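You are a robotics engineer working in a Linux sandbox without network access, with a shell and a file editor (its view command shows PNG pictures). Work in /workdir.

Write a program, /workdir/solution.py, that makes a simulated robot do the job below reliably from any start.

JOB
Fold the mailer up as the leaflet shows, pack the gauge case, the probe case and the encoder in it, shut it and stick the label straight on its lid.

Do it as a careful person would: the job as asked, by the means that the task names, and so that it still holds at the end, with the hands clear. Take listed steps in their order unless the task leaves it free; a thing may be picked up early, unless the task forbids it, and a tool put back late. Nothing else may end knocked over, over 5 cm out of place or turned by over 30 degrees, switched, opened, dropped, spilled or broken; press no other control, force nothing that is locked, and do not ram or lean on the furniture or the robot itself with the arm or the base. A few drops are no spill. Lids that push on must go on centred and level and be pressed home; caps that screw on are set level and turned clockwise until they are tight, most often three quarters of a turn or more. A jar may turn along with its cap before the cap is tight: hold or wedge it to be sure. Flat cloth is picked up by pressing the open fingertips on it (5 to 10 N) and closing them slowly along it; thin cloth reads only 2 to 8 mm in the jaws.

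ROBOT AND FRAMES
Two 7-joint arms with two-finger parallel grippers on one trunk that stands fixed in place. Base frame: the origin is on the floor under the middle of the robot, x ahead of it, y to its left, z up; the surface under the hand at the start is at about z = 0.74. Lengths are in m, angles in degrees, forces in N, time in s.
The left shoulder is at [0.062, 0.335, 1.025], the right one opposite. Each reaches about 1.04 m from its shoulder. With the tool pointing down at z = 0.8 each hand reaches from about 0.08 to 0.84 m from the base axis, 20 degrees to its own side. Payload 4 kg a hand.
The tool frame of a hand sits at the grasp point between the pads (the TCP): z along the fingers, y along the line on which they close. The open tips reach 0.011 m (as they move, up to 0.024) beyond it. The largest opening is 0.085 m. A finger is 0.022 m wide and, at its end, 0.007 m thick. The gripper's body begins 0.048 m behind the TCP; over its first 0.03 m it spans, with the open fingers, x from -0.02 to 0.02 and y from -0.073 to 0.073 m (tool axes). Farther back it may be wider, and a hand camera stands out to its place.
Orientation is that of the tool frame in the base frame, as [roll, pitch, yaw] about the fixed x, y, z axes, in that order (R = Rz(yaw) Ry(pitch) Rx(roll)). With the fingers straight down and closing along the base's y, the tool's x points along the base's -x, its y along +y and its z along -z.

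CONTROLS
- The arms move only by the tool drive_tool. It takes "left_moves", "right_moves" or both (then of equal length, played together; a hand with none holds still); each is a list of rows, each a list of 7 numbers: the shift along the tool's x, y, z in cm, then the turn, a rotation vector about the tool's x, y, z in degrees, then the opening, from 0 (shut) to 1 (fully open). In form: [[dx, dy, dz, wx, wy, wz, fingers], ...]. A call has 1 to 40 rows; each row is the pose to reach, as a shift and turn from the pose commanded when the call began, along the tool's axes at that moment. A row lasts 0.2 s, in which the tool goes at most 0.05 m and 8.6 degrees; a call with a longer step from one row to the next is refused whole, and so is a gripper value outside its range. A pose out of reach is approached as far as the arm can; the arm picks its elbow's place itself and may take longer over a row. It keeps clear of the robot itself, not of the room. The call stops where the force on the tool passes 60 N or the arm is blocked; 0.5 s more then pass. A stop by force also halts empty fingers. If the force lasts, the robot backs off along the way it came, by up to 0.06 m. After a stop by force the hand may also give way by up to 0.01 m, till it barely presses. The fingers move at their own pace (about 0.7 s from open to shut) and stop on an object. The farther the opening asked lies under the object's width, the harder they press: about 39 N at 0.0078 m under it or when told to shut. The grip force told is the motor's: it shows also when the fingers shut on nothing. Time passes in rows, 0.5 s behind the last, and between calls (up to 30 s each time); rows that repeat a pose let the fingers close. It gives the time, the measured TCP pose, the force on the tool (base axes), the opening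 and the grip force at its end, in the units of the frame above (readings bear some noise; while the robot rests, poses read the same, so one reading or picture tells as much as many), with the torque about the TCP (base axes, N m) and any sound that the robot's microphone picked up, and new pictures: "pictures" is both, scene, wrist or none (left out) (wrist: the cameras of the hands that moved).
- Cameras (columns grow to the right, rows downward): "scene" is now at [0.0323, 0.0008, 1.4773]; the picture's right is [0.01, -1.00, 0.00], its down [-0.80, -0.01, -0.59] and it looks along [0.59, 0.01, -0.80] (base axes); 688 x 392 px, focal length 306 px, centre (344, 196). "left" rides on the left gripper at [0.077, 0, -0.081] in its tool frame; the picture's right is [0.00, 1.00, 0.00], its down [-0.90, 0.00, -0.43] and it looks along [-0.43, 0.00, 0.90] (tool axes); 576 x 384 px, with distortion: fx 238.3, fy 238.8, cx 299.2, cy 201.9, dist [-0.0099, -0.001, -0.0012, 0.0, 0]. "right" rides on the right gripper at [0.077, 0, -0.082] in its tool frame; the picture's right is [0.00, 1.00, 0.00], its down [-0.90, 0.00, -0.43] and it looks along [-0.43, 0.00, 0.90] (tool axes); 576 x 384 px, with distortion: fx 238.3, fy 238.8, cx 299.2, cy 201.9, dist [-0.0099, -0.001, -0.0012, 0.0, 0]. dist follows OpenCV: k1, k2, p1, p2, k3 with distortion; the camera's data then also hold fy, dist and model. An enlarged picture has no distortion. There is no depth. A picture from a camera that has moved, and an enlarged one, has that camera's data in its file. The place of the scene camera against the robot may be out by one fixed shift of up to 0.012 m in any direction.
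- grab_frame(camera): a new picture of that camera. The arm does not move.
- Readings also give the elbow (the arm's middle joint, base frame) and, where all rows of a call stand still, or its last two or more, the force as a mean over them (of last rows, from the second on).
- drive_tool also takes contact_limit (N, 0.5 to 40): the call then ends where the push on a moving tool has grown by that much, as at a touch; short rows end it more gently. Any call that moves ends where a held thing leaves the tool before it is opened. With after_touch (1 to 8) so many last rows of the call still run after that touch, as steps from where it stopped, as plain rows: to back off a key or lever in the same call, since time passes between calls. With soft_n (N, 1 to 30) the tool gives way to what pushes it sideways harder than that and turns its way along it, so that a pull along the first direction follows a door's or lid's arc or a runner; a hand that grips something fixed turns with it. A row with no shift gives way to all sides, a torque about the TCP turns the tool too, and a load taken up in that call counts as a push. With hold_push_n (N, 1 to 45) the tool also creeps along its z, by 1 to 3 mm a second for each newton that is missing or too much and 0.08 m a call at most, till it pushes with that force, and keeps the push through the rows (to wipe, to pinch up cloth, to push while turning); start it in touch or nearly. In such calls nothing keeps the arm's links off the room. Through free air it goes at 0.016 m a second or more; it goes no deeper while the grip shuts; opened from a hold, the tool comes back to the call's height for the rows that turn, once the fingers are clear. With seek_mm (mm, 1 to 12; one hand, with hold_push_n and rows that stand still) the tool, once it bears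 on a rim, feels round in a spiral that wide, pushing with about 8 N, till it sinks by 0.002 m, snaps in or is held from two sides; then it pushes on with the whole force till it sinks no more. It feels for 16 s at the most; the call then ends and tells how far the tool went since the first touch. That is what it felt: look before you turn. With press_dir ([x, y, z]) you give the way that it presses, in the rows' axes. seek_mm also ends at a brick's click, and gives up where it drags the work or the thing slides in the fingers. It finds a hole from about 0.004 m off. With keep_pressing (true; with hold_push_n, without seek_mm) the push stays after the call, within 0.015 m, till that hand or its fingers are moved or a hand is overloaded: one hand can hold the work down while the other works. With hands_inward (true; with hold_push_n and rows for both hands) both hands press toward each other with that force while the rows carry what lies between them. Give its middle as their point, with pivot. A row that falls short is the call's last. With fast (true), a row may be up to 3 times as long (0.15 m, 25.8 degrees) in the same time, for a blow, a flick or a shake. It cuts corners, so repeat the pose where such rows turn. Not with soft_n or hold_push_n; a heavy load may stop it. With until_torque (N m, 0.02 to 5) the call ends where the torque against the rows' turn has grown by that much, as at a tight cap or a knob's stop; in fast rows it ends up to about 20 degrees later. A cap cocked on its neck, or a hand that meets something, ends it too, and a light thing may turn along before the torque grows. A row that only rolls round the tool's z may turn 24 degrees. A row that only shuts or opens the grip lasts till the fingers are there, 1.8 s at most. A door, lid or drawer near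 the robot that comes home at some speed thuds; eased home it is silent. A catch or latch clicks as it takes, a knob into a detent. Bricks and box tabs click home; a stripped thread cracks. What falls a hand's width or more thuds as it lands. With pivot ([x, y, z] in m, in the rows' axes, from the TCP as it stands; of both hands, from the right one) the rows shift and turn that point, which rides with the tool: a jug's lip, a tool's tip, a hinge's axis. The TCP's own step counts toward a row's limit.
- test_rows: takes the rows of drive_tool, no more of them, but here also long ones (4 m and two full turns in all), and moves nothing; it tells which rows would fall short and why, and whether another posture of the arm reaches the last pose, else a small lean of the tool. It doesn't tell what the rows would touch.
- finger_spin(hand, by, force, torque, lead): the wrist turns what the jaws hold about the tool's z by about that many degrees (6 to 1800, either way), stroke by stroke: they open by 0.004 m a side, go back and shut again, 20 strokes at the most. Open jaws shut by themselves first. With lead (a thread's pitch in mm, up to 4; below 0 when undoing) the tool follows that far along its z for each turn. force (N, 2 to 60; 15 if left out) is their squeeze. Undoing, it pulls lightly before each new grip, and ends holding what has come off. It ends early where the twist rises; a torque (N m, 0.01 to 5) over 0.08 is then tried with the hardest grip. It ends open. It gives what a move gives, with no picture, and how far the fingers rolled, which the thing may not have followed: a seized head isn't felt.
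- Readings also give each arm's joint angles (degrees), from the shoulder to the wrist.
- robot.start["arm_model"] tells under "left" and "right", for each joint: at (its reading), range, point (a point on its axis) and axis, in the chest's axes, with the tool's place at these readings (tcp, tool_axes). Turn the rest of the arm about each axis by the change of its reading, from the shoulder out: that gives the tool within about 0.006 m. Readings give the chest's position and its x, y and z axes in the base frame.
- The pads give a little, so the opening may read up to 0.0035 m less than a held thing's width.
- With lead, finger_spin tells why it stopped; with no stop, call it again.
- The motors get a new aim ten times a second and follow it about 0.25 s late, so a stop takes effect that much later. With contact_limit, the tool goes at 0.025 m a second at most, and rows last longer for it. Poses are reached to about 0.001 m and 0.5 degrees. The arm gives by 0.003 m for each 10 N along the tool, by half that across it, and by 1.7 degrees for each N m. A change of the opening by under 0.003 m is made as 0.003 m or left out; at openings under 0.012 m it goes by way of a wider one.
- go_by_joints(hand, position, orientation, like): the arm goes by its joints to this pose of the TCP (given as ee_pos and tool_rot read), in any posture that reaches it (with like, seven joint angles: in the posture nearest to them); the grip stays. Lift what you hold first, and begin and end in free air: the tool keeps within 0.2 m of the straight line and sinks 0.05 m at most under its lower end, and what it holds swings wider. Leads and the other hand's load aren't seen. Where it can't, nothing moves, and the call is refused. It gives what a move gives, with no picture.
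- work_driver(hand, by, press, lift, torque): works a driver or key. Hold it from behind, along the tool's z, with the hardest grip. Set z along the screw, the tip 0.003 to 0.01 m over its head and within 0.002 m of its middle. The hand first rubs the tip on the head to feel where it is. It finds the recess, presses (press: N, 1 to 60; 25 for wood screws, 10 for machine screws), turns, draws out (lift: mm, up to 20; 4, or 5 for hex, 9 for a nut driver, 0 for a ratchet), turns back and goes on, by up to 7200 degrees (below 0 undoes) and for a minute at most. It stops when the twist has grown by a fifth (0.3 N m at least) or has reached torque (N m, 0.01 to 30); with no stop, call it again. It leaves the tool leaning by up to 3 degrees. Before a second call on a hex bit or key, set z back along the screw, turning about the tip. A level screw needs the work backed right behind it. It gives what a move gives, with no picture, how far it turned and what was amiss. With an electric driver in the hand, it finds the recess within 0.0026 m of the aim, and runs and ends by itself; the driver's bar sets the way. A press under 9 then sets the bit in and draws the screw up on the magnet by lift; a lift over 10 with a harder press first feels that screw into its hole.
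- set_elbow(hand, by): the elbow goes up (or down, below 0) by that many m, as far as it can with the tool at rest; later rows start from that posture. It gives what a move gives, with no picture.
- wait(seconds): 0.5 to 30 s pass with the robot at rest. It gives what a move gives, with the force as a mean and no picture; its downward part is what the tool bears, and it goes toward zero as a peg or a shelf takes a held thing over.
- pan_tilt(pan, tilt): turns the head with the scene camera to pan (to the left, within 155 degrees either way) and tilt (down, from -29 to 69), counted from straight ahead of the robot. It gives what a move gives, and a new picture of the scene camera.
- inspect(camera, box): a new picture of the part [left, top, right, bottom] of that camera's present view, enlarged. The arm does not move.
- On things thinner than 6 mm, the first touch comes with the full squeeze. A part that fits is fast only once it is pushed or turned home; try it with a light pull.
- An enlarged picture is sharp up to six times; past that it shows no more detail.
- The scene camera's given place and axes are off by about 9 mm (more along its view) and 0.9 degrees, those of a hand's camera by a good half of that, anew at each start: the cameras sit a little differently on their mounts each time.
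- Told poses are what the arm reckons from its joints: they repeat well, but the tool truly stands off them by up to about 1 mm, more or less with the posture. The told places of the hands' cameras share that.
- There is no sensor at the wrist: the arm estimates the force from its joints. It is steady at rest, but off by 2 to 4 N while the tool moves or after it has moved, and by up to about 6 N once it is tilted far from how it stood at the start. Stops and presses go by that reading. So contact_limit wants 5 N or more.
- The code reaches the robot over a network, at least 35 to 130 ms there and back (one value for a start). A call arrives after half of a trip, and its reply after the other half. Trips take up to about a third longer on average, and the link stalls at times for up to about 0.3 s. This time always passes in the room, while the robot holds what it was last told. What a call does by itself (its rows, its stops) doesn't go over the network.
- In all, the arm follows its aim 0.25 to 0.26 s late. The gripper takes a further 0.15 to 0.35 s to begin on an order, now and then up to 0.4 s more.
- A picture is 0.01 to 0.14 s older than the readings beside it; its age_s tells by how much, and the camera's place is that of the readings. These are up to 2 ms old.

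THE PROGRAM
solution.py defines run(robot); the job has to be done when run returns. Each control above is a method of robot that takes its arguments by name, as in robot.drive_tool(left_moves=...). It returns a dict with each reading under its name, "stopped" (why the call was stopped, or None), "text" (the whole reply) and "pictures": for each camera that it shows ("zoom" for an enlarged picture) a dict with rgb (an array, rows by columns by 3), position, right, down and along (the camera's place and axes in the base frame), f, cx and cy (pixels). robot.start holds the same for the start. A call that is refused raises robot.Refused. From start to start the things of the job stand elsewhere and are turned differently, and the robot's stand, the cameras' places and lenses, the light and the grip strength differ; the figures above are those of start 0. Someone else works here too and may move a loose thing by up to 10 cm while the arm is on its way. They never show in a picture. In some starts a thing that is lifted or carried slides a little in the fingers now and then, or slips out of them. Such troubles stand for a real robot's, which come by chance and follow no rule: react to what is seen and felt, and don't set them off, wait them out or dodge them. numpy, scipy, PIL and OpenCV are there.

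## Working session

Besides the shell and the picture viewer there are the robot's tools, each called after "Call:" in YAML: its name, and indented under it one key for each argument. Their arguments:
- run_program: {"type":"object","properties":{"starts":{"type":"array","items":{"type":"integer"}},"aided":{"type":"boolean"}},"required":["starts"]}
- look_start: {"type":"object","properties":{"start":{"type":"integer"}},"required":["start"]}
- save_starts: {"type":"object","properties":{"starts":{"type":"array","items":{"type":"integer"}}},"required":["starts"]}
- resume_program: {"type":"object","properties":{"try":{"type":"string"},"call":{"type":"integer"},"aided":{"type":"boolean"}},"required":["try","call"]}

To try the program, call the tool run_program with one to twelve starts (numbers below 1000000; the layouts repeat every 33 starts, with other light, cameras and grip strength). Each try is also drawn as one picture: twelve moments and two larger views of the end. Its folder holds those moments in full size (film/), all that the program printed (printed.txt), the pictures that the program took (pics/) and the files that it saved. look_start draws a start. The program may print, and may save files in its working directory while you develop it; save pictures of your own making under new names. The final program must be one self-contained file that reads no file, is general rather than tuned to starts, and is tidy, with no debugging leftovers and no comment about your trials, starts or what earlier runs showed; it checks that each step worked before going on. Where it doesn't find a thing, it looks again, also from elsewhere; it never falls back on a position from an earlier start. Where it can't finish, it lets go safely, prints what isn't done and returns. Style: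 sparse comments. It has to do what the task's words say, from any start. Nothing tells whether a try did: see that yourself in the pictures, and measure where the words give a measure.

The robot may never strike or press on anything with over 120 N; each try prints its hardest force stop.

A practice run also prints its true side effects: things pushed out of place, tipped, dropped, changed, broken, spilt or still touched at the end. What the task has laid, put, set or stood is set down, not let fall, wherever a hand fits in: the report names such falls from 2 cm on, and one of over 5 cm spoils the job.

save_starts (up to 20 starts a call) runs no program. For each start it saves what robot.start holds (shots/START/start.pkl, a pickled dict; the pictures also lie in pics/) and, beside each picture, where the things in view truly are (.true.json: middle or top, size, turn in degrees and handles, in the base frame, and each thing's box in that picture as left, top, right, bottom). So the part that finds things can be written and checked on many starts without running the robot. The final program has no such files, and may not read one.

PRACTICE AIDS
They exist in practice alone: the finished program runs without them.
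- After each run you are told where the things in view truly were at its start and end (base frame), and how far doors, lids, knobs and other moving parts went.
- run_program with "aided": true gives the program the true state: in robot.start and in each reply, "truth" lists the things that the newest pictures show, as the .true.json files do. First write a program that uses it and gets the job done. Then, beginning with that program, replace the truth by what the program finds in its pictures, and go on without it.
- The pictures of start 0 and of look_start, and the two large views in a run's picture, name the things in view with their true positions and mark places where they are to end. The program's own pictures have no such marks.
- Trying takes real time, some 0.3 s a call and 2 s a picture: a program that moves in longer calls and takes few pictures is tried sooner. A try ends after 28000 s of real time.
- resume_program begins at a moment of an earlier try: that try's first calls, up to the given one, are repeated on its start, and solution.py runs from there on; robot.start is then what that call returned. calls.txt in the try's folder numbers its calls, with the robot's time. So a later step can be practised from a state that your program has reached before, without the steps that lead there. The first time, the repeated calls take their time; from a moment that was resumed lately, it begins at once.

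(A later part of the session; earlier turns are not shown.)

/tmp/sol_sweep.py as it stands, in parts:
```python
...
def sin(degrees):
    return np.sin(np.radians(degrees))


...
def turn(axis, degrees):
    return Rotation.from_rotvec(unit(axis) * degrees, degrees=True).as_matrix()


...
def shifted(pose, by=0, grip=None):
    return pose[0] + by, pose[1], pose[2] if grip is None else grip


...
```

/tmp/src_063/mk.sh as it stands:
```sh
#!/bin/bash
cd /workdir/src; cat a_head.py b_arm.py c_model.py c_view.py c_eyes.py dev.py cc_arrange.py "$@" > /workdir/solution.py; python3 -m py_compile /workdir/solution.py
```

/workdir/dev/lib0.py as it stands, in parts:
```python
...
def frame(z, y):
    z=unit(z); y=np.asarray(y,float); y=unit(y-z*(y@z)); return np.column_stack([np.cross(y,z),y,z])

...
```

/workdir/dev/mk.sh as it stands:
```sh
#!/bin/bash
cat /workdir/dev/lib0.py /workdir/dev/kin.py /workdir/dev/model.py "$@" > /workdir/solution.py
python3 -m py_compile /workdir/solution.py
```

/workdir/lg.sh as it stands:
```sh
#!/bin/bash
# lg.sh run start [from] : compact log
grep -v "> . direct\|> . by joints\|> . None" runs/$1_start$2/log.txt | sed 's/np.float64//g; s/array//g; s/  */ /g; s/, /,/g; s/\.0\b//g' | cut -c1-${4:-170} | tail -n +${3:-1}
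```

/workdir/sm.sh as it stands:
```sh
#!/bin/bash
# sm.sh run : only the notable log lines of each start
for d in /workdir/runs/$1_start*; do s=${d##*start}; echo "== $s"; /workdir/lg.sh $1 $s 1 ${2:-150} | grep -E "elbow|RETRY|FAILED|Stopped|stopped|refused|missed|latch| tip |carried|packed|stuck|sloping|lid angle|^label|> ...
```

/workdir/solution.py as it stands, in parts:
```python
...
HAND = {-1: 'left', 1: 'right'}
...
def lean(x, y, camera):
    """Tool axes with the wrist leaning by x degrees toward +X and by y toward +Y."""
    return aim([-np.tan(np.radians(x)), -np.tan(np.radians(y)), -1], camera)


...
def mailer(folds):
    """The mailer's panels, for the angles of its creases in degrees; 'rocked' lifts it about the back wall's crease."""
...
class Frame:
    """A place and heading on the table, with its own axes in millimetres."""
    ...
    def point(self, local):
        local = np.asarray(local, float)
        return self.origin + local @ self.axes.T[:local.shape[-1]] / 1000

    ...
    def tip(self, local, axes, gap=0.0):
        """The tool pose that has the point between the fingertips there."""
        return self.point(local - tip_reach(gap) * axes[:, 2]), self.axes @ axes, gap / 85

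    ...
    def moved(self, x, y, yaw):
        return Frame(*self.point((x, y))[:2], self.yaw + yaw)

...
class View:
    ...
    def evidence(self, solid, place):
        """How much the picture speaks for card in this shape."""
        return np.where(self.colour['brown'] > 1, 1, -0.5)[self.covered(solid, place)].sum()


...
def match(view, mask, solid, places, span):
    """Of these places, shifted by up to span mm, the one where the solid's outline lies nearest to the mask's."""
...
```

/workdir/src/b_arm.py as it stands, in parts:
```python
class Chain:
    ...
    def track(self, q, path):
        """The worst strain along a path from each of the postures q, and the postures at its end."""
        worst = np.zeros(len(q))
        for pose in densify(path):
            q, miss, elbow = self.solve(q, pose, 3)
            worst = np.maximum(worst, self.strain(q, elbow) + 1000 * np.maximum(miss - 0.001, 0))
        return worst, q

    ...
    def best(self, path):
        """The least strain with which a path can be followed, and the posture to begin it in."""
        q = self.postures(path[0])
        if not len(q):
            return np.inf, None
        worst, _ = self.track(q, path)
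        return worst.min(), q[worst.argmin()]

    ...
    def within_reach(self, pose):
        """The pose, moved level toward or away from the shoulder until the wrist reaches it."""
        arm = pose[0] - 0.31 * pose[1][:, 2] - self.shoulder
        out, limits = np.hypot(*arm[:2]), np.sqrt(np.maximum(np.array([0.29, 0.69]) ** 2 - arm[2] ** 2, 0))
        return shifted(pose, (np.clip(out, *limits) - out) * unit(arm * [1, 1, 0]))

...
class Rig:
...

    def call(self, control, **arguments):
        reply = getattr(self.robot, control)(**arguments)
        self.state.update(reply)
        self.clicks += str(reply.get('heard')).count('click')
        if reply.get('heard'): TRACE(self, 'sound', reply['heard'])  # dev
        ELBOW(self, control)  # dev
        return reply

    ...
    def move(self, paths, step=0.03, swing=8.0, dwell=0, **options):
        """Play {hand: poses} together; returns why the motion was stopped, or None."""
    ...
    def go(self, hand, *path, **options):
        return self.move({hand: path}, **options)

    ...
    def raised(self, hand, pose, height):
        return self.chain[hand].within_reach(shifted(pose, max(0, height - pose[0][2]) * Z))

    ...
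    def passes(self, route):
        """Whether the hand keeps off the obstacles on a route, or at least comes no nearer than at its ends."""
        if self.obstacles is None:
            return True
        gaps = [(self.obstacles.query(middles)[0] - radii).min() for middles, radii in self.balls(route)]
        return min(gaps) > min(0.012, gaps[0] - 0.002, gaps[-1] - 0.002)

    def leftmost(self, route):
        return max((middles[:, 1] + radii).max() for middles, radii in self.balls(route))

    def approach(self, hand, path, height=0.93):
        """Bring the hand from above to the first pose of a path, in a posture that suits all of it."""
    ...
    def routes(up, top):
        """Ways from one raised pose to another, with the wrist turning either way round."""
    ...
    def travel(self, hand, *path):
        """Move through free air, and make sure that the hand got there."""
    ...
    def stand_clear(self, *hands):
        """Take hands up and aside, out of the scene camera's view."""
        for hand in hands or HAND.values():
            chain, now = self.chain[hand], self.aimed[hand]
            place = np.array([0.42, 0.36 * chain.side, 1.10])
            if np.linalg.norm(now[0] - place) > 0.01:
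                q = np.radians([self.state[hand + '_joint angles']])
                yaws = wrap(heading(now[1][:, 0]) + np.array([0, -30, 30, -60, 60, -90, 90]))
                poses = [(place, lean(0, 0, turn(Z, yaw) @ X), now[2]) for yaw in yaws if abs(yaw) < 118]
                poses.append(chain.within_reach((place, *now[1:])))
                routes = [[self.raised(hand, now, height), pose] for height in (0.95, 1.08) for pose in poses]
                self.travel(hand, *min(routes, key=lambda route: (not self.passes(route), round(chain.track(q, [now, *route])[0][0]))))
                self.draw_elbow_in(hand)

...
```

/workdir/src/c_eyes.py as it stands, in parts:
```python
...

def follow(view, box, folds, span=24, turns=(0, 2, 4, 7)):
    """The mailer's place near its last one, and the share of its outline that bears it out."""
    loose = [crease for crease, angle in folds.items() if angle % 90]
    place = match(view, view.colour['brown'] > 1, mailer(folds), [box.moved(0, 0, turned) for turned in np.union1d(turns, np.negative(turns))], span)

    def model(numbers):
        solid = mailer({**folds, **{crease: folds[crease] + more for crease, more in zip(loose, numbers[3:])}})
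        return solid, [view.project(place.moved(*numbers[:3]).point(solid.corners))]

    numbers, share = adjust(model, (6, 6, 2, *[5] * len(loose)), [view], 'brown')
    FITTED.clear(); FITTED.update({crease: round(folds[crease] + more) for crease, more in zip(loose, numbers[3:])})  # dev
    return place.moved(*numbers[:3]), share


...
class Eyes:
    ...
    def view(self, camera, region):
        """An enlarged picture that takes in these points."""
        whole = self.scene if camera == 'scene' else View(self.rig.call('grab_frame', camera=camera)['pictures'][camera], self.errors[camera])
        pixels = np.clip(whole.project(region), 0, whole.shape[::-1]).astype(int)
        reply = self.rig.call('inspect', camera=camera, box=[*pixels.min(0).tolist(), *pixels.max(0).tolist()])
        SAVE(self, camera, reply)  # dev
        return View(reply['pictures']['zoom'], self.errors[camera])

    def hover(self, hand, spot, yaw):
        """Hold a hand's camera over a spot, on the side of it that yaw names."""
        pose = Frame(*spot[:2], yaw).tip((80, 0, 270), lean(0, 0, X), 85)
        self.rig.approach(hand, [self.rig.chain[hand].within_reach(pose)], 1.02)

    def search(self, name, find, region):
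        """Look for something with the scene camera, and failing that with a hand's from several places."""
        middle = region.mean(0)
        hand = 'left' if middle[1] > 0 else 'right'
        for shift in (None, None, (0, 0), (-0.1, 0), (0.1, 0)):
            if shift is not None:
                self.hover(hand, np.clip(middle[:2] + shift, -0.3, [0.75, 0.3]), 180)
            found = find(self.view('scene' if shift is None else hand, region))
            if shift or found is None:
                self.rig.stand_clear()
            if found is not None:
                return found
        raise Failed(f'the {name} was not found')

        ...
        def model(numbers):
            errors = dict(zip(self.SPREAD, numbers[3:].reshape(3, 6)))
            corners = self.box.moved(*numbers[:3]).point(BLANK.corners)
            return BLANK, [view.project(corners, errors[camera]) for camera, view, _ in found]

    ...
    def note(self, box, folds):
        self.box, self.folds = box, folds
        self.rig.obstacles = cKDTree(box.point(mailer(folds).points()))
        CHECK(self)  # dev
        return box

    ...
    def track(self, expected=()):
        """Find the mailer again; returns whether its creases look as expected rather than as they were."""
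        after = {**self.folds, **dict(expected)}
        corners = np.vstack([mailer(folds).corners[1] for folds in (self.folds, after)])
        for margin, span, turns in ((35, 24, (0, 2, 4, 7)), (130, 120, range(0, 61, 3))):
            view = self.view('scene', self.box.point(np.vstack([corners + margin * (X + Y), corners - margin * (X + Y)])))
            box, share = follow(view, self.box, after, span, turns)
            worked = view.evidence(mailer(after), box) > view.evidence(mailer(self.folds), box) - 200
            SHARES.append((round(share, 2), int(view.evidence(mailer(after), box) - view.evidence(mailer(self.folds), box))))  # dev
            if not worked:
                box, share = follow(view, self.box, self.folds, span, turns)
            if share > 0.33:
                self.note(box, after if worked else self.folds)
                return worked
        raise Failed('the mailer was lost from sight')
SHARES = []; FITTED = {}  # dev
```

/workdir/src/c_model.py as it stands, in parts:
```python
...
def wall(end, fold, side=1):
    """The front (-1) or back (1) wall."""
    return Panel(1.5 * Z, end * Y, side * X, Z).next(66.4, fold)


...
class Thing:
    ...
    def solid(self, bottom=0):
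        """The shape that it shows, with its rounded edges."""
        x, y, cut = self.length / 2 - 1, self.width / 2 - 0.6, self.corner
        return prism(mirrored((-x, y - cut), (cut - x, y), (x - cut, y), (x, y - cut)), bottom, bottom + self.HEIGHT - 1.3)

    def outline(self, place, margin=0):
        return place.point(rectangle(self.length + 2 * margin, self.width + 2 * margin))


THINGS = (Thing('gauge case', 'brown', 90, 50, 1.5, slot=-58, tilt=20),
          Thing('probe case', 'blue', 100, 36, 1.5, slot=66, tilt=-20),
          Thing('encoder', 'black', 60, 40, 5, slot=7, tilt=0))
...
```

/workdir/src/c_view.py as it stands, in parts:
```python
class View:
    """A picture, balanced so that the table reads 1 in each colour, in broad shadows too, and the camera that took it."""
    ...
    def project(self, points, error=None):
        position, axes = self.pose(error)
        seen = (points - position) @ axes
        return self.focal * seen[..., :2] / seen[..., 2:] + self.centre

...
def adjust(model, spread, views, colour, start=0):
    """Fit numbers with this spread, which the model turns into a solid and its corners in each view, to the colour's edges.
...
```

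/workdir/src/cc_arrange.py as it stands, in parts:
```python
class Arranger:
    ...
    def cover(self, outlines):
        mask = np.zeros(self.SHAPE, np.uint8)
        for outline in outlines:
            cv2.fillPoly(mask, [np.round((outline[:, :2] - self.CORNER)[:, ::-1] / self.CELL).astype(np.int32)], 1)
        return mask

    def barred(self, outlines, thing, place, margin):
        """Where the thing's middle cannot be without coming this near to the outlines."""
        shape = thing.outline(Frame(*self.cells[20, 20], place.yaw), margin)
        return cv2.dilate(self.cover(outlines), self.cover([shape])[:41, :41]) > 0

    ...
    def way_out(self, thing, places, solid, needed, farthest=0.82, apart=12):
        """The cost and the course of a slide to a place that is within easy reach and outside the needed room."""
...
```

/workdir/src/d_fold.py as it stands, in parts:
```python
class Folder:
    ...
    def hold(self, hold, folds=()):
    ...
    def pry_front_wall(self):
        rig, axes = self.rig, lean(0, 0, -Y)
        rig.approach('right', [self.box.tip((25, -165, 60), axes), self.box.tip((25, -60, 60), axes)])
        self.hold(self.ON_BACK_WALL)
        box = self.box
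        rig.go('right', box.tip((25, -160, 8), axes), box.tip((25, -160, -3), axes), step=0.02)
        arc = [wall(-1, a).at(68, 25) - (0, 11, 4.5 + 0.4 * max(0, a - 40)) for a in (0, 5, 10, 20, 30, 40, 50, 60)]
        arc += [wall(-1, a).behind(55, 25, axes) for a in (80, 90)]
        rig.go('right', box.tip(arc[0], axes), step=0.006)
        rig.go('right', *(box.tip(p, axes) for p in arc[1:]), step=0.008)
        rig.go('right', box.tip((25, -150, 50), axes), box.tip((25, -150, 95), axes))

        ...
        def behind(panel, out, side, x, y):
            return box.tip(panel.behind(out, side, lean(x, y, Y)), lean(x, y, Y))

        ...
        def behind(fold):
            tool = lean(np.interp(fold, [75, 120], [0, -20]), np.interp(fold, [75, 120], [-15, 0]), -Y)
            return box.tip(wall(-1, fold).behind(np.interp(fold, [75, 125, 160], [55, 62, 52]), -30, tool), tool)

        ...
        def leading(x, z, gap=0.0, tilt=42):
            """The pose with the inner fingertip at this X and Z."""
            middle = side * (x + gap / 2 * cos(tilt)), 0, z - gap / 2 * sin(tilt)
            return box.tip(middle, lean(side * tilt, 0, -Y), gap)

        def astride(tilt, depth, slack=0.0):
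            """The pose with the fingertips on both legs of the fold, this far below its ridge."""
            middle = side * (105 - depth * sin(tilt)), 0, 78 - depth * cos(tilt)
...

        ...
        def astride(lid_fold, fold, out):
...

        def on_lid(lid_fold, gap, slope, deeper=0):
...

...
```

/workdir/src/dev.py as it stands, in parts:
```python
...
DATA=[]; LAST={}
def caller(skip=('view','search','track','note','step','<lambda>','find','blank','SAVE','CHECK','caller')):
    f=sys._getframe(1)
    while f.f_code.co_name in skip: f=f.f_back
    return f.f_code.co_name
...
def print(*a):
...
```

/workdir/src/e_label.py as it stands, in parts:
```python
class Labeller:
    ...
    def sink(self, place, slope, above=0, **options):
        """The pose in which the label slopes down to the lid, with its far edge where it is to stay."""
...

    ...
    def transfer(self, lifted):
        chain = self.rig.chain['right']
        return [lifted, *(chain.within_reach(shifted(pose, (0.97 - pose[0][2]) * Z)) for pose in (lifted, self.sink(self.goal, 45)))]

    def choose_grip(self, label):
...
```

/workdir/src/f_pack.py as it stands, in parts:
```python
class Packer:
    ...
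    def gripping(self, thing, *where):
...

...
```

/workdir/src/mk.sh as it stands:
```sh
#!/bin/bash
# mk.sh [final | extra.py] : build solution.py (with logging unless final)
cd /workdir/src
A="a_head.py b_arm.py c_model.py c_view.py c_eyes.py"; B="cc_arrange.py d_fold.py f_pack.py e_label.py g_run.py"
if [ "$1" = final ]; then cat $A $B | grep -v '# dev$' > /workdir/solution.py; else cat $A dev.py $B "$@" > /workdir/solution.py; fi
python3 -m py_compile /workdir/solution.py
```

```bash
cd /workdir; cat > /tmp/e4.py <<'EOF'
import sys; sys.path.insert(0,'/tmp'); from sub import sub
s=open('/workdir/src/c_eyes.py').read()
a=s.index("        for margin, span, turns in ((35, 24"); b=s.index("SHARES = []; FITTED")
s=s[:a]+'''
        def around(margin):
            return self.box.point(np.vstack([corners + margin * (X + Y), corners - margin * (X + Y)]))

        def find(view, span=120, turns=range(0, 61, 3)):
            box, share = follow(view, self.box, after, span, turns)
            worked = view.evidence(mailer(after), box) > view.evidence(mailer(self.folds), box) - 200
            SHARES.append((round(share, 2), int(view.evidence(mailer(after), box) - view.evidence(mailer(self.folds), box))))  # dev
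            if not worked:
                box, share = follow(view, self.box, self.folds, span, turns)
            return (box, worked) if share > 0.34 else None

        box, worked = find(self.view('scene', around(35)), *NEARBY) or self.search('mailer', find, around(130))
        self.note(box, after if worked else self.folds)
        return worked
'''+s[b:]
open('/workdir/src/c_eyes.py','w').write(s)
sub('c_eyes.py','''def follow(view, box, folds, span=24, turns=(0, 2, 4, 7)):
    """The mailer's place near its last one, and the share of its outline that bears it out."""
    loose = [crease for crease, angle in folds.items() if angle % 90]
    place = match(view, view.colour['brown'] > 1, mailer(folds), [box.moved(0, 0, turned) for turned in np.union1d(turns, np.negative(turns))], span)
''','''def follow(view, box, folds, span=24, swing=6):
    """The mailer's place within span mm and swing degrees of its last one, and the share of its outline that bears it out."""
    loose = [crease for crease, angle in folds.items() if angle % 90]
    places = [box.moved(0, 0, turned) for turned in range(-swing, swing + 1, 2)]
    place = match(view, view.colour['brown'] > 1, mailer(folds), places, span)
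''')
sub('c_eyes.py','''        def find(view, span=120, turns=range(0, 61, 3)):
            box, share = follow(view, self.box, after, span, turns)''','''        def find(view, *scope):
            box, share = follow(view, self.box, after, *scope)''')
sub('c_eyes.py',"follow(view, self.box, self.folds, span, turns)","follow(view, self.box, self.folds, *scope)")
sub('c_eyes.py',"find(self.view('scene', around(35)), *NEARBY) or self.search('mailer', find, around(130))","find(self.view('scene', around(35))) or self.search('mailer', lambda view: find(view, 120, 50), around(130))")
sub('c_eyes.py','''    def hover(self, hand, spot, yaw):
        """Hold a hand's camera over a spot, on the side of it that yaw names."""
        pose = Frame(*spot[:2], yaw).tip((80, 0, 270), lean(0, 0, X), 85)
''','''    def hover(self, hand, spot, yaw, height=270):
        """Hold a hand's camera over a spot, on the side of it that yaw names."""
        pose = Frame(*spot[:2], yaw).tip((80, 0, height), lean(0, 0, X), 85)
''')
sub('c_eyes.py',"""        hand = 'left' if middle[1] > 0 else 'right'
""","""        hand = max(self.rig.free_hands(), key=lambda hand: self.rig.chain[hand].side * middle[1])
""")
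sub('c_eyes.py',"[0.75, 0.3]), 180)","[0.75, 0.3]), 180, 310)")
sub('b_arm.py','''        for hand in hands or HAND.values():''','''        for hand in hands or self.free_hands():''')
sub('b_arm.py','''    def call(self, control,''','''    def free_hands(self):
        return [hand for hand in HAND.values() if hand not in self.bearing]

    def call(self, control,''')
sub('d_fold.py','''        rig.approach('right', [self.box.tip((25, -165, 60), axes), self.box.tip((25, -60, 60), axes)])
        self.hold(self.ON_BACK_WALL)
        box = self.box
        rig.go('right', box.tip((25, -160, 8), axes)''','''        self.hold(self.ON_BACK_WALL)
        box = self.box
        rig.approach('right', [box.tip((25, -165, 60), axes), box.tip((25, -60, 60), axes)])
        rig.go('right', box.tip((25, -160, 8), axes)''')
EOF
python3 /tmp/e4.py; sed -i "s/def caller(skip=('view'/def caller(skip=('around','view'/" src/dev.py; src/mk.sh final; python3 -m pyflakes solution.py 2>&1 | head; python3 - <<'EOF'
import re,ast
s=open('/workdir/solution.py').read(); t=ast.parse(s)
names={n.name for n in ast.walk(t) if isinstance(n,ast.FunctionDef)}|{x.id for n in ast.walk(t) if isinstance(n,ast.Assign) for x in ast.walk(n.targets[0]) if isinstance(x,ast.Name)}
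print([n for n in names if len(re.findall(r'\b'+n+r'\b',s))<2]); L=s.split('\n'); print(len(L),[(i,len(l)) for i,l in enumerate(L) if len(l)>135])
EOF
```

```text
python3.13: No module named pyflakes
[]
1657 [(663, 142), (738, 142), (912, 144), (923, 140), (959, 143), (978, 138), (1121, 137), (1164, 139), (1216, 151), (1218, 138), (1349, 139), (1439, 144)]
```

```bash
cd /workdir/src; for f in a_head b_arm c_model c_view c_eyes cc_arrange d_fold f_pack e_label g_run; do awk -v f=$f 'length($0)>130 && $0 !~ /# dev$/ {print f":"NR":"length($0)": "$0}' $f.py; done
```

```text
b_arm:267:135:                 self.travel(hand, *min(routes, key=lambda route: (not self.passes(route), round(chain.track(q, [now, *route])[0][0]))))
c_view:41:132:         hulls = [cv2.convexHull(contour)[:, 0] for contour in cv2.findContours(mask, cv2.RETR_EXTERNAL, cv2.CHAIN_APPROX_SIMPLE)[0]]
c_view:95:131:         drop = np.nan_to_num(profile[:, 4:-12] - profile[:, 12:-4]) * ((inside > 0.9) & (outside < 0.9) & (inside - outside > 0.4))
c_view:143:142:     numbers, share = adjust(lambda numbers: (solid, [view.project(place.moved(*numbers).point(solid.corners))]), (15, 15, 10), [view], colour)
c_eyes:76:142:         whole = self.scene if camera == 'scene' else View(self.rig.call('grab_frame', camera=camera)['pictures'][camera], self.errors[camera])
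cc_arrange:36:144:         return min((Frame(self.eyes.edge + x, y, -90) for x in np.linspace(0.055, 0.12, 14) for y in np.linspace(0.01, 0.08, 15)), key=drawback)
cc_arrange:45:133:         price = 1.0 + 10 * self.barred(solid + others, thing, place, 14) + 300 * (self.barred(solid + others, thing, place, 2) | off)
cc_arrange:47:140:         cost = np.where(taken | (x > farthest) | (y < 0.1), 1e5, 30 * self.barred(others, thing, place, 35) + 300 * np.maximum(x - 0.66, 0))
cc_arrange:83:143:         ways = [self.way_out(thing, places, solid, needed) for thing in THINGS if (room & self.cover([thing.outline(places[thing], 2)])).any()]
cc_arrange:103:138:             leaning = [[frame.tip((0, 0, 4 + 11 * sin(tilt)), lean(10 * side, -tilt, Y)) for frame in frames] for tilt in (0, 15, 30, 40)]
cc_arrange:108:133:         rig.move({hand: [shifted(pose, depth[hand]) for pose in path] for hand, path in paths.items()}, step=0.015, swing=4, dwell=1)
d_fold:130:137:         down = [behind(wall(1, 102), *key) for key in ((160, -125, -42, 8), (130, -90, -32, 12), (95, -60, -22, 15), (60, -35, -12, 16))]
d_fold:173:139:             entry = [box.tip((side * x, 128, z), lean(side * tilt, 0, -Y)) for x, z, tilt in ((195, 90, 40), (185, 40, 44), (140, 32, 50))]
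d_fold:185:132:         front = [box.tip(p, axes) for p in ((side * 60, -105, 110), (side * 60, -105, 55), wall(-1, 99, side).behind(56, 60, axes))]
d_fold:225:151:         up = [leading(*key) for key in ((275, 90, 0, 18), (275, 12, 0, 18), (240, 13, 0, 31), (215, 22, 0, 38), (203, 32, 0, 41), (192, 51), (178, 68),
d_fold:227:138:         over = [astride(*key) for key in ((36, 22), (29, 28), (22, 37), (15, 49), (10, 61), (6, 61), (3, 59), (0, 57, 4.5), (0, 66, 4.5))]
d_fold:359:139:         press = [on_lid(68, 62, 25), on_lid(74, 72, 15), on_lid(82, 75, 8), on_lid(90, 75, 0), on_lid(90, 75, 0, 5), on_lid(90, 75, 0, 10)]
f_pack:42:144:         return [self.gripping(thing, self.box, (x, y - ahead, z), turn(Y, tilt * thing.tilt) @ turn(X, pitch)) for x, y, z, pitch, tilt in keys]
f_pack:53:131:         costs = [chain.best(path)[0] if self.rig.leftmost(path) < max(0.50, place.origin[1] + 0.085) else np.inf for path in paths]
e_label:49:133:         return [lifted, *(chain.within_reach(shifted(pose, (0.97 - pose[0][2]) * Z)) for pose in (lifted, self.sink(self.goal, 45)))]
e_label:125:133:         rig.go('right', rig.chain['right'].within_reach(shifted(self.sink(place, 1, gap=18, back=60), place.axes @ (0.15, 0, 0.06))))
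```

```bash
cd /workdir; cat > /tmp/e5.py <<'EOF'
import sys; sys.path.insert(0,'/tmp'); from sub import sub
sub('b_arm.py','''                self.travel(hand, *min(routes, key=lambda route: (not self.passes(route), round(chain.track(q, [now, *route])[0][0]))))
''','''                routes.sort(key=lambda route: (not self.passes(route), round(chain.track(q, [now, *route])[0][0])))
                self.travel(hand, *routes[0])
''')
sub('c_view.py','''        hulls = [cv2.convexHull(contour)[:, 0] for contour in cv2.findContours(mask, cv2.RETR_EXTERNAL, cv2.CHAIN_APPROX_SIMPLE)[0]]
        for hull in hulls:
''','''        for contour in cv2.findContours(mask, cv2.RETR_EXTERNAL, cv2.CHAIN_APPROX_SIMPLE)[0]:
            hull = cv2.convexHull(contour)[:, 0]
''')
sub('c_view.py','''        drop = np.nan_to_num(profile[:, 4:-12] - profile[:, 12:-4]) * ((inside > 0.9) & (outside < 0.9) & (inside - outside > 0.4))
''','''        ends = (inside > 0.9) & (outside < 0.9) & (inside - outside > 0.4)
        drop = np.nan_to_num(profile[:, 4:-12] - profile[:, 12:-4]) * ends
''')
sub('c_view.py','''    numbers, share = adjust(lambda numbers: (solid, [view.project(place.moved(*numbers).point(solid.corners))]), (15, 15, 10), [view], colour)
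''','''    def model(numbers):
        return solid, [view.project(place.moved(*numbers).point(solid.corners))]

    numbers, share = adjust(model, (15, 15, 10), [view], colour)
''')
sub('c_eyes.py','''        whole = self.scene if camera == 'scene' else View(self.rig.call('grab_frame', camera=camera)['pictures'][camera], self.errors[camera])
''','''        whole = self.scene
        if camera != 'scene':
            whole = View(self.rig.call('grab_frame', camera=camera)['pictures'][camera], self.errors[camera])
''')
sub('cc_arrange.py','''        return min((Frame(self.eyes.edge + x, y, -90) for x in np.linspace(0.055, 0.12, 14) for y in np.linspace(0.01, 0.08, 15)), key=drawback)
''','''        places = [Frame(self.eyes.edge + x, y, -90) for x in np.linspace(0.055, 0.12, 14) for y in np.linspace(0.01, 0.08, 15)]
        return min(places, key=drawback)
''')
sub('cc_arrange.py','''        price = 1.0 + 10 * self.barred(solid + others, thing, place, 14) + 300 * (self.barred(solid + others, thing, place, 2) | off)
        taken = self.barred(solid + needed, thing, place, 10) | self.barred(others, thing, place, apart) | off
        cost = np.where(taken | (x > farthest) | (y < 0.1), 1e5, 30 * self.barred(others, thing, place, 35) + 300 * np.maximum(x - 0.66, 0))
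''','''
        def near(outlines, margin):
            return self.barred(outlines, thing, place, margin)

        price = 1.0 + 10 * near(solid + others, 14) + 300 * (near(solid + others, 2) | off)
        taken = near(solid + needed, 10) | near(others, apart) | off | (x > farthest) | (y < 0.1)
        cost = np.where(taken, 1e5, 30 * near(others, 35) + 300 * np.maximum(x - 0.66, 0))
''')
sub('cc_arrange.py','''        ways = [self.way_out(thing, places, solid, needed) for thing in THINGS if (room & self.cover([thing.outline(places[thing], 2)])).any()]
''','''        hindering = [thing for thing in THINGS if (room & self.cover([thing.outline(places[thing], 2)])).any()]
        ways = [self.way_out(thing, places, solid, needed) for thing in hindering]
''')
sub('cc_arrange.py','''            leaning = [[frame.tip((0, 0, 4 + 11 * sin(tilt)), lean(10 * side, -tilt, Y)) for frame in frames] for tilt in (0, 15, 30, 40)]
''','''            leaning = [[frame.tip((0, 0, 4 + 11 * sin(tilt)), lean(10 * side, -tilt, Y)) for frame in frames]
                       for tilt in (0, 15, 30, 40)]
''')
sub('cc_arrange.py','''        rig.move({hand: [shifted(pose, depth[hand]) for pose in path] for hand, path in paths.items()}, step=0.015, swing=4, dwell=1)
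''','''        pressed = {hand: [shifted(pose, depth[hand]) for pose in path] for hand, path in paths.items()}
        rig.move(pressed, step=0.015, swing=4, dwell=1)
''')
sub('d_fold.py','''        down = [behind(wall(1, 102), *key) for key in ((160, -125, -42, 8), (130, -90, -32, 12), (95, -60, -22, 15), (60, -35, -12, 16))]
''','''        down = [behind(wall(1, 102), *key)
                for key in ((160, -125, -42, 8), (130, -90, -32, 12), (95, -60, -22, 15), (60, -35, -12, 16))]
''')
sub('d_fold.py','''            entry = [box.tip((side * x, 128, z), lean(side * tilt, 0, -Y)) for x, z, tilt in ((195, 90, 40), (185, 40, 44), (140, 32, 50))]
''','''            entry = [box.tip((side * x, 128, z), lean(side * tilt, 0, -Y))
                     for x, z, tilt in ((195, 90, 40), (185, 40, 44), (140, 32, 50))]
''')
sub('d_fold.py','''        front = [box.tip(p, axes) for p in ((side * 60, -105, 110), (side * 60, -105, 55), wall(-1, 99, side).behind(56, 60, axes))]
''','''        front = [box.tip(point, axes)
                 for point in ((side * 60, -105, 110), (side * 60, -105, 55), wall(-1, 99, side).behind(56, 60, axes))]
''')
sub('d_fold.py','''        up = [leading(*key) for key in ((275, 90, 0, 18), (275, 12, 0, 18), (240, 13, 0, 31), (215, 22, 0, 38), (203, 32, 0, 41), (192, 51), (178, 68),
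                                        (160, 81, 20), (140, 90, 40), (122, 94, 40), (106, 94.5, 40), (92, 88, 40), (84, 78, 38))]
        over = [astride(*key) for key in ((36, 22), (29, 28), (22, 37), (15, 49), (10, 61), (6, 61), (3, 59), (0, 57, 4.5), (0, 66, 4.5))]
''','''        up = [leading(*key) for key in (
            (275, 90, 0, 18), (275, 12, 0, 18), (240, 13, 0, 31), (215, 22, 0, 38), (203, 32, 0, 41), (192, 51), (178, 68),
            (160, 81, 20), (140, 90, 40), (122, 94, 40), (106, 94.5, 40), (92, 88, 40), (84, 78, 38))]
        over = [astride(*key) for key in (
            (36, 22), (29, 28), (22, 37), (15, 49), (10, 61), (6, 61), (3, 59), (0, 57, 4.5), (0, 66, 4.5))]
''')
sub('d_fold.py','''        press = [on_lid(68, 62, 25), on_lid(74, 72, 15), on_lid(82, 75, 8), on_lid(90, 75, 0), on_lid(90, 75, 0, 5), on_lid(90, 75, 0, 10)]
''','''        press = [on_lid(*key) for key in ((68, 62, 25), (74, 72, 15), (82, 75, 8), (90, 75, 0), (90, 75, 0, 5), (90, 75, 0, 10))]
''')
sub('f_pack.py','''        return [self.gripping(thing, self.box, (x, y - ahead, z), turn(Y, tilt * thing.tilt) @ turn(X, pitch)) for x, y, z, pitch, tilt in keys]
''','''        return [self.gripping(thing, self.box, (x, y - ahead, z), turn(Y, tilt * thing.tilt) @ turn(X, pitch))
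                for x, y, z, pitch, tilt in keys]
''')
sub('f_pack.py','''        costs = [chain.best(path)[0] if self.rig.leftmost(path) < max(0.50, place.origin[1] + 0.085) else np.inf for path in paths]
''','''        free_up_to = max(0.50, place.origin[1] + 0.085)
        costs = [chain.best(path)[0] if self.rig.leftmost(path) < free_up_to else np.inf for path in paths]
''')
sub('e_label.py','''        chain = self.rig.chain['right']
        return [lifted, *(chain.within_reach(shifted(pose, (0.97 - pose[0][2]) * Z)) for pose in (lifted, self.sink(self.goal, 45)))]
''','''        return [lifted, *(self.rig.raised('right', pose, 0.97) for pose in (lifted, self.sink(self.goal, 45)))]
''')
sub('e_label.py','''        rig.go('right', rig.chain['right'].within_reach(shifted(self.sink(place, 1, gap=18, back=60), place.axes @ (0.15, 0, 0.06))))
''','''        aside = shifted(self.sink(place, 1, gap=18, back=60), place.axes @ (0.15, 0, 0.06))
        rig.go('right', rig.chain['right'].within_reach(aside))
''')
EOF
python3 /tmp/e5.py; src/mk.sh; export OMP_NUM_THREADS=1; (python3 sweep.py "range(20,24)" & python3 sweep.py "range(24,28)"; wait); python3 /tmp/tt.py 071_start4
```

```text
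24 e0.31 lab 0.53 -0.39 -114 yaw -110 box 0.41 0.03 s2 1.9 cpu18 {'stand_clear:wallH': 32, 'calibrate:rlimit7': 3}
20 e0.34 lab 0.60 -0.47 -87 yaw -61 box 0.46 0.04 s2 2.0 cpu19 
25 e0.38 lab 0.69 -0.33 -122 yaw -82 box 0.49 0.04 s0 0.1 cpu18 {'stand_clear:llimit5': 7, 'take:llimit5': 7}
21 e0.42 lab 0.73 -0.30 -121 yaw -131 box 0.49 0.04 s0 0.1 cpu18 
22 e0.36 lab 0.78 -0.35 -76 yaw -79 box 0.49 0.05 s1 0.3 cpu14 
26 e0.38 lab 0.57 -0.48 -72 yaw -126 box 0.49 0.03 s2 2.1 cpu15 
23 e0.41 lab 0.72 -0.46 -119 yaw -122 box 0.48 0.04 s1 0.1 cpu15 
27 e0.42 lab 0.62 -0.28 -92 yaw -112 box 0.48 0.08 s3 1.1 cpu17 {'fold_ear:feeder': 2}
071_start4 30 share [0.5  0.75] mm [1.1 4.1] deg 0.4 [7, 383, 468, 523, 965]
```

Call:
run_program:
  starts: [42,40,46,49]
  aided: true

```text
start 42: the program ran to its end; ended at 996 s after 452 calls; force stops 0; side effects: none; picture: runs/072_start42/film.png
truly, at the start (base frame, m): mailer middle [0.535, 0.011, 0.741], turned -88.0 degrees; gauge case middle [0.569, 0.414, 0.748], turned -107.0 degrees; mailer inside top [0.539, 0.012, 0.743], turned -88.0 degrees; probe case middle [0.703, 0.258, 0.748], turned -161.0 degrees; encoder middle [0.857, 0.191, 0.748], turned 159.0 degrees; label middle [0.756, -0.345, 0.815], turned -51.0 degrees; mailer right wall top middle [0.543, -0.175, 0.741], turned to 0.0 degrees (shut 90.0, open 0.0); mailer right outer wall middle [0.541, -0.134, 0.741], turned to -0.0 degrees (shut 90.0, open 0.0); mailer right inner wall middle [0.545, -0.216, 0.741], turned to 0.0 degrees (shut 90.0, open 0.0); mailer right front ear middle [0.438, -0.128, 0.741], turned to -0.0 degrees (shut 90.0, open 0.0); mailer right back ear middle [0.643, -0.119, 0.741], turned to 0.0 degrees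 (shut 90.0, open 0.0); mailer left inner wall middle [0.525, 0.238, 0.741], turned to 0.0 degrees (shut 90.0, open 0.0); mailer left wall top middle [0.527, 0.198, 0.741], turned to 0.0 degrees (shut 90.0, open 0.0); mailer front wall middle [0.431, 0.007, 0.741], turned to 0.0 degrees (shut 90.0, open 0.0); mailer left outer wall middle [0.529, 0.157, 0.741], turned to -0.0 degrees (shut 90.0, open 0.0); mailer back wall middle [0.639, 0.016, 0.741], turned to -0.0 degrees (shut 90.0, open 0.0)
truly, at the end (base frame, m): label middle [0.49, 0.013, 0.816], turned -91.0 degrees; mailer left wall top middle [0.495, 0.139, 0.817], turned to 84.6 degrees (shut 90.0, open 0.0); mailer left outer wall middle [0.495, 0.142, 0.779], turned to 89.7 degrees (shut 90.0, open 0.0); mailer left inner wall middle [0.495, 0.135, 0.78], turned to 94.8 degrees (shut 90.0, open 0.0); mailer right wall top middle [0.49, -0.072, 0.817], turned to 85.5 degrees (shut 90.0, open 0.0); mailer right outer wall middle [0.49, -0.075, 0.779], turned to 89.7 degrees (shut 90.0, open 0.0); mailer right lid wing middle [0.491, -0.062, 0.786], turned to 93.3 degrees (shut 90.0, open 0.0); mailer right inner wall middle [0.49, -0.068, 0.78], turned to 93.9 degrees (shut 90.0, open 0.0); mailer lid middle [0.493, 0.033, 0.814], turned to 91.1 degrees (shut 90.0, open 0.0)
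truly, parts that move: mailer right wall top turns from 90 (shut) to 0 (open) degrees: 0 at the start, 0 to 88.1 on the way, 85.5 at the end; mailer right outer wall turns from 90 (shut) to 0 (open) degrees: -0 at the start, -0 to 90.5 on the way, 89.7 at the end; mailer right inner wall turns from 90 (shut) to 0 (open) degrees: 0 at the start, -0.1 to 106.6 on the way, 93.9 at the end; mailer right front ear turns from 90 (shut) to 0 (open) degrees: -0 at the start, -78.8 to 171.5 on the way, 89.6 at the end; mailer right back ear turns from 90 (shut) to 0 (open) degrees: 0 at the start, -78.8 to 167.6 on the way, 89.6 at the end; mailer left inner wall turns from 90 (shut) to 0 (open) degrees: 0 at the start, 0 to 123.8 on the way, 94.8 at the end; mailer left wall top turns from 90 (shut) to 0 (open) degrees: 0 at the start, 0 to 87.7 on the way, 84.6 at the end; mailer front wall turns from 90 (shut) to 0 (open) degrees: 0 at the start, -1.2 to 161.8 on the way, 89.3 at the end
The mailer is folded, packed, shut and labelled.

start 40: the program ran to its end; ended at 1000 s after 431 calls; force stops 0; side effects: none; picture: runs/072_start40/film.png
truly, at the start (base frame, m): mailer middle [0.496, -0.074, 0.741], turned -94.0 degrees; gauge case middle [0.62, 0.312, 0.748], turned 23.0 degrees; mailer inside top [0.5, -0.074, 0.743], turned -94.0 degrees; probe case middle [0.775, 0.289, 0.748], turned -19.0 degrees; encoder middle [0.824, 0.079, 0.748], turned -120.0 degrees; label middle [0.754, -0.33, 0.815], turned -83.0 degrees; mailer right outer wall middle [0.485, -0.22, 0.741], turned to -0.0 degrees (shut 90.0, open 0.0); mailer right wall top middle [0.483, -0.261, 0.741], turned to 0.0 degrees (shut 90.0, open 0.0); mailer right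 inner wall middle [0.48, -0.301, 0.741], turned to 0.0 degrees (shut 90.0, open 0.0); mailer right back ear middle [0.589, -0.216, 0.741], turned to 0.0 degrees (shut 90.0, open 0.0); mailer right front ear middle [0.384, -0.202, 0.741], turned to -0.0 degrees (shut 90.0, open 0.0); mailer left inner wall middle [0.512, 0.152, 0.741], turned to 0.0 degrees (shut 90.0, open 0.0); mailer back wall middle [0.6, -0.081, 0.741], turned to -0.0 degrees (shut 90.0, open 0.0); mailer front wall middle [0.392, -0.067, 0.741], turned to 0.0 degrees (shut 90.0, open 0.0); mailer left wall top middle [0.509, 0.112, 0.741], turned to 0.0 degrees (shut 90.0, open 0.0); mailer right lid wing middle [0.693, -0.214, 0.741], turned to 0.0 degrees (shut 90.0, open 0.0)
truly, at the end (base frame, m): label middle [0.481, 0.015, 0.816], turned -91.0 degrees; mailer left wall top middle [0.483, 0.139, 0.817], turned to 87.9 degrees (shut 90.0, open 0.0); mailer left inner wall middle [0.483, 0.135, 0.78], turned to 91.6 degrees (shut 90.0, open 0.0); mailer right wall top middle [0.48, -0.071, 0.817], turned to 86.6 degrees (shut 90.0, open 0.0); mailer right outer wall middle [0.48, -0.074, 0.779], turned to 89.7 degrees (shut 90.0, open 0.0); mailer right lid wing middle [0.481, -0.062, 0.786], turned to 91.1 degrees (shut 90.0, open 0.0); mailer right inner wall middle [0.48, -0.067, 0.78], turned to 92.8 degrees (shut 90.0, open 0.0); mailer lid middle [0.482, 0.034, 0.814], turned to 91.0 degrees (shut 90.0, open 0.0)
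truly, parts that move: mailer right outer wall turns from 90 (shut) to 0 (open) degrees: -0 at the start, -0 to 90.3 on the way, 89.7 at the end; mailer right wall top turns from 90 (shut) to 0 (open) degrees: 0 at the start, 0 to 88.6 on the way, 86.6 at the end; mailer right inner wall turns from 90 (shut) to 0 (open) degrees: 0 at the start, -0.1 to 110.3 on the way, 92.8 at the end; mailer right back ear turns from 90 (shut) to 0 (open) degrees: 0 at the start, -78.8 to 165.6 on the way, 89.6 at the end; mailer right front ear turns from 90 (shut) to 0 (open) degrees: -0 at the start, -78.3 to 168.9 on the way, 89.6 at the end; mailer left inner wall turns from 90 (shut) to 0 (open) degrees: 0 at the start, -0.1 to 109.8 on the way, 91.6 at the end; mailer back wall turns from 90 (shut) to 0 (open) degrees: -0 at the start, -0 to 162.1 on the way, 91 at the end; mailer front wall turns from 90 (shut) to 0 (open) degrees: 0 at the start, -1.6 to 161.6 on the way, 89.3 at the end
The mailer is folded, packed, shut and labelled.

start 46: the program ran to its end; ended at 993 s after 429 calls; force stops 0; side effects: none; picture: runs/072_start46/film.png
truly, at the start (base frame, m): mailer middle [0.475, -0.005, 0.741], turned -64.0 degrees; gauge case middle [0.446, 0.477, 0.748], turned 77.0 degrees; mailer inside top [0.479, -0.004, 0.743], turned -64.0 degrees; probe case middle [0.63, 0.446, 0.748], turned 21.0 degrees; encoder middle [0.692, 0.287, 0.748], turned 3.0 degrees; label middle [0.585, -0.401, 0.815], turned -53.0 degrees; mailer right front ear middle [0.443, -0.172, 0.741], turned to -0.0 degrees (shut 90.0, open 0.0); mailer front wall middle [0.382, -0.051, 0.741], turned to 0.0 degrees (shut 90.0, open 0.0); mailer right outer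 wall middle [0.54, -0.136, 0.741], turned to -0.0 degrees (shut 90.0, open 0.0); mailer right wall top middle [0.558, -0.173, 0.741], turned to 0.0 degrees (shut 90.0, open 0.0); mailer right inner wall middle [0.576, -0.209, 0.741], turned to 0.0 degrees (shut 90.0, open 0.0); mailer left inner wall middle [0.374, 0.198, 0.741], turned to 0.0 degrees (shut 90.0, open 0.0); mailer right back ear middle [0.627, -0.081, 0.741], turned to 0.0 degrees (shut 90.0, open 0.0); mailer left lid wing middle [0.605, 0.199, 0.741], turned to 0.0 degrees (shut 90.0, open 0.0); mailer left back ear middle [0.507, 0.161, 0.741], turned to 0.0 degrees (shut 90.0, open 0.0); mailer back wall middle [0.569, 0.041, 0.741], turned to -0.0 degrees (shut 90.0, open 0.0)
truly, at the end (base frame, m): label middle [0.444, 0.01, 0.816], turned -88.0 degrees; mailer left wall top middle [0.441, 0.138, 0.817], turned to 85.2 degrees (shut 90.0, open 0.0); label feeder middle [0.612, -0.381, 0.777], turned -53.0 degrees; mailer left inner wall middle [0.441, 0.134, 0.78], turned to 94.2 degrees (shut 90.0, open 0.0); mailer right wall top middle [0.45, -0.072, 0.817], turned to 83.3 degrees (shut 90.0, open 0.0); mailer right outer wall middle [0.45, -0.075, 0.779], turned to 89.7 degrees (shut 90.0, open 0.0); mailer right lid wing middle [0.45, -0.063, 0.786], turned to 91.2 degrees (shut 90.0, open 0.0); mailer right inner wall middle [0.45, -0.068, 0.78], turned to 96.1 degrees (shut 90.0, open 0.0); mailer lid middle [0.446, 0.033, 0.814], turned to 91.1 degrees (shut 90.0, open 0.0)
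truly, parts that move: mailer right front ear turns from 90 (shut) to 0 (open) degrees: -0 at the start, -78.2 to 169.6 on the way, 89.6 at the end; mailer front wall turns from 90 (shut) to 0 (open) degrees: 0 at the start, -0.1 to 161.6 on the way, 89.4 at the end; mailer right outer wall turns from 90 (shut) to 0 (open) degrees: -0 at the start, -0 to 90.5 on the way, 89.7 at the end; mailer right wall top turns from 90 (shut) to 0 (open) degrees: 0 at the start, 0 to 86.1 on the way, 83.3 at the end; mailer right inner wall turns from 90 (shut) to 0 (open) degrees: 0 at the start, -0.1 to 124.8 on the way, 96.1 at the end; mailer left inner wall turns from 90 (shut) to 0 (open) degrees: 0 at the start, -0.1 to 123.3 on the way, 94.2 at the end; mailer right back ear turns from 90 (shut) to 0 (open) degrees: 0 at the start, -78.7 to 165.7 on the way, 89.6 at the end; mailer left lid wing turns from 90 (shut) to 0 (open) degrees: 0 at the start, -0.3 to 172 on the way, 92.9 at the end
The mailer is folded, packed, shut and labelled.

start 49: the program ran to its end; ended at 1013 s after 456 calls; force stops 0; side effects: none; picture: runs/072_start49/film.png
truly, at the start (base frame, m): mailer middle [0.508, -0.052, 0.741], turned -117.0 degrees; gauge case middle [0.612, 0.352, 0.748], turned 144.0 degrees; mailer inside top [0.511, -0.054, 0.743], turned -117.0 degrees; probe case middle [0.749, 0.152, 0.748], turned 126.0 degrees; encoder middle [0.493, 0.232, 0.748], turned 138.0 degrees; label middle [0.579, -0.357, 0.815], turned -126.0 degrees; mailer left inner wall middle [0.609, 0.151, 0.741], turned to 0.0 degrees (shut 90.0, open 0.0); mailer right back ear middle [0.539, -0.219, 0.741], turned to 0.0 degrees (shut 90.0, open 0.0); mailer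 right outer wall middle [0.442, -0.183, 0.741], turned to -0.0 degrees (shut 90.0, open 0.0); mailer back wall middle [0.601, -0.099, 0.741], turned to -0.0 degrees (shut 90.0, open 0.0); mailer right wall top middle [0.424, -0.219, 0.741], turned to 0.0 degrees (shut 90.0, open 0.0); mailer left wall top middle [0.591, 0.115, 0.741], turned to 0.0 degrees (shut 90.0, open 0.0); mailer left front ear middle [0.476, 0.115, 0.741], turned to -0.0 degrees (shut 90.0, open 0.0); mailer right lid wing middle [0.637, -0.257, 0.741], turned to 0.0 degrees (shut 90.0, open 0.0); mailer right inner wall middle [0.406, -0.255, 0.741], turned to 0.0 degrees (shut 90.0, open 0.0); mailer lid middle [0.692, -0.144, 0.741], turned to -0.0 degrees (shut 90.0, open 0.0)
truly, at the end (base frame, m): label middle [0.446, 0.034, 0.816], turned -90.0 degrees; mailer left wall top middle [0.446, 0.159, 0.817], turned to 79.4 degrees (shut 90.0, open 0.0); label feeder middle [0.605, -0.376, 0.777], turned -126.0 degrees; mailer left outer wall middle [0.446, 0.162, 0.779], turned to 89.7 degrees (shut 90.0, open 0.0); mailer left inner wall middle [0.446, 0.155, 0.781], turned to 99.9 degrees (shut 90.0, open 0.0); mailer right wall top middle [0.449, -0.052, 0.817], turned to 83.4 degrees (shut 90.0, open 0.0); mailer lid middle [0.448, 0.054, 0.814], turned to 91.1 degrees (shut 90.0, open 0.0); mailer right outer wall middle [0.449, -0.055, 0.779], turned to 89.7 degrees (shut 90.0, open 0.0); mailer front wall middle [0.38, 0.053, 0.779], turned to 89.3 degrees (shut 90.0, open 0.0); mailer tuck flap middle [0.383, 0.053, 0.778], turned to 88.6 degrees (shut 90.0, open 0.0); mailer right inner wall middle [0.449, -0.048, 0.78], turned to 96.0 degrees (shut 90.0, open 0.0)
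truly, parts that move: mailer left inner wall turns from 90 (shut) to 0 (open) degrees: 0 at the start, -0.1 to 123.3 on the way, 99.9 at the end; mailer right back ear turns from 90 (shut) to 0 (open) degrees: 0 at the start, -78.9 to 165.3 on the way, 89.6 at the end; mailer right outer wall turns from 90 (shut) to 0 (open) degrees: -0 at the start, -0 to 90.4 on the way, 89.7 at the end; mailer back wall turns from 90 (shut) to 0 (open) degrees: -0 at the start, -0 to 162.1 on the way, 91 at the end; mailer right wall top turns from 90 (shut) to 0 (open) degrees: 0 at the start, 0 to 86.3 on the way, 83.4 at the end; mailer left wall top turns from 90 (shut) to 0 (open) degrees: 0 at the start, 0 to 82.2 on the way, 79.4 at the end; mailer left front ear turns from 90 (shut) to 0 (open) degrees: -0 at the start, -77.9 to 172 on the way, 89.6 at the end; mailer right lid wing turns from 90 (shut) to 0 (open) degrees: 0 at the start, -0.3 to 172 on the way, 91.7 at the end
The mailer is folded, packed, shut and labelled.
```

```bash
cd /workdir; ./sm.sh 072 | sed 's/elbow set[^|]*|//g'; cp -r src /tmp/src072; src/mk.sh final; grep -n "print\|truth\|TRACE" solution.py
```

```text
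== 40
 elbow pan __init__ 0 0.52 [-35,49,-78,81,48,87,139]|  19.2 22.9 L L > l travel missed ([1,-2,1],[-1,0,1])|  label [0.1,1.1,0.2]| > r ((0.2),0,1,45,45,6) | S stuck [-1.1,1.4,-0.4] [1] ([-1.4,2.7,76],(-0.3),2)| 
== 42
 18.9 23.2 L L > l row 29 : the held thing left the tool ([3,-1,1],[1,1,1])| elbow dri take 0.41 0.43 [-21,38,-39,124,72,26,107]|  elbow dri take 0.39 0.43 [-15,66,-36,50,-144,-58,-5]| label [-1.1,0.9,-0.3]| > r ((1.8),0,-1,45,45,6) | > r refused [-23. 7. -19. 114. 128. -35. -9.] [-57. 21. -85. 117. 74. 37. 16.] | > r refused [-23. 7. -19. 114. 128. -35. -9.] [-40. 14. -52. 116. 101. 1. 3.] | > r refused [-40. 14. -52. 116. 103. 1. 2.] [-57. 21. -85. 117. 74. 37. 16.] | S S stuck [0.4,-1,-0.5] [1] ([1.7,-2.1,76],(0.3),2)| 
== 46
 19.5 22.3 L L elbow dri take 0.37 0.45 [-23,44,-22,96,36,32,139]|  label [1.7,0.7,0.2]| > r ((2.2),30,-1,45,60,6) | S S stuck [1,-0,-0.9] [0.99] ([1,-1.8,76],(-0.3),2)| 
== 49
 elbow pan __init__ 0 0.46 [-28,39,-57,81,33,77,150]|  elbow go_ take_posture 0.37 0.43 [-32,26,-60,84,23,83,62]| elbow dri hover 0.15 0.43 [-33,26,-61,84,22,83,62]| 18.9 elbow dri fold_front_wall 0.25 0.43 [-16,51,-57,117,52,29,110]| 21.6 > r refused [-15. 19. -4. 99. 134. -74. 27.] [ -7. 17. -18. 85. 5. 79. -101.] | L L > l row 7 : the held thing left the tool ([15,6,-1],[0,-1,0])|   label [-0,-0.8,0.3]| > r ((0.6),0,-1,45,45,6) | S stuck [-0.6,1.6,-1.2] [1] ([0.6,2.3,76],(-1.2),2)| 
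1674:            print(f'Stopped: {trouble}. Not done: {", ".join(name for name, _ in steps[number:])}.')
1678:    print('The mailer is folded, packed, shut and labelled.')
```

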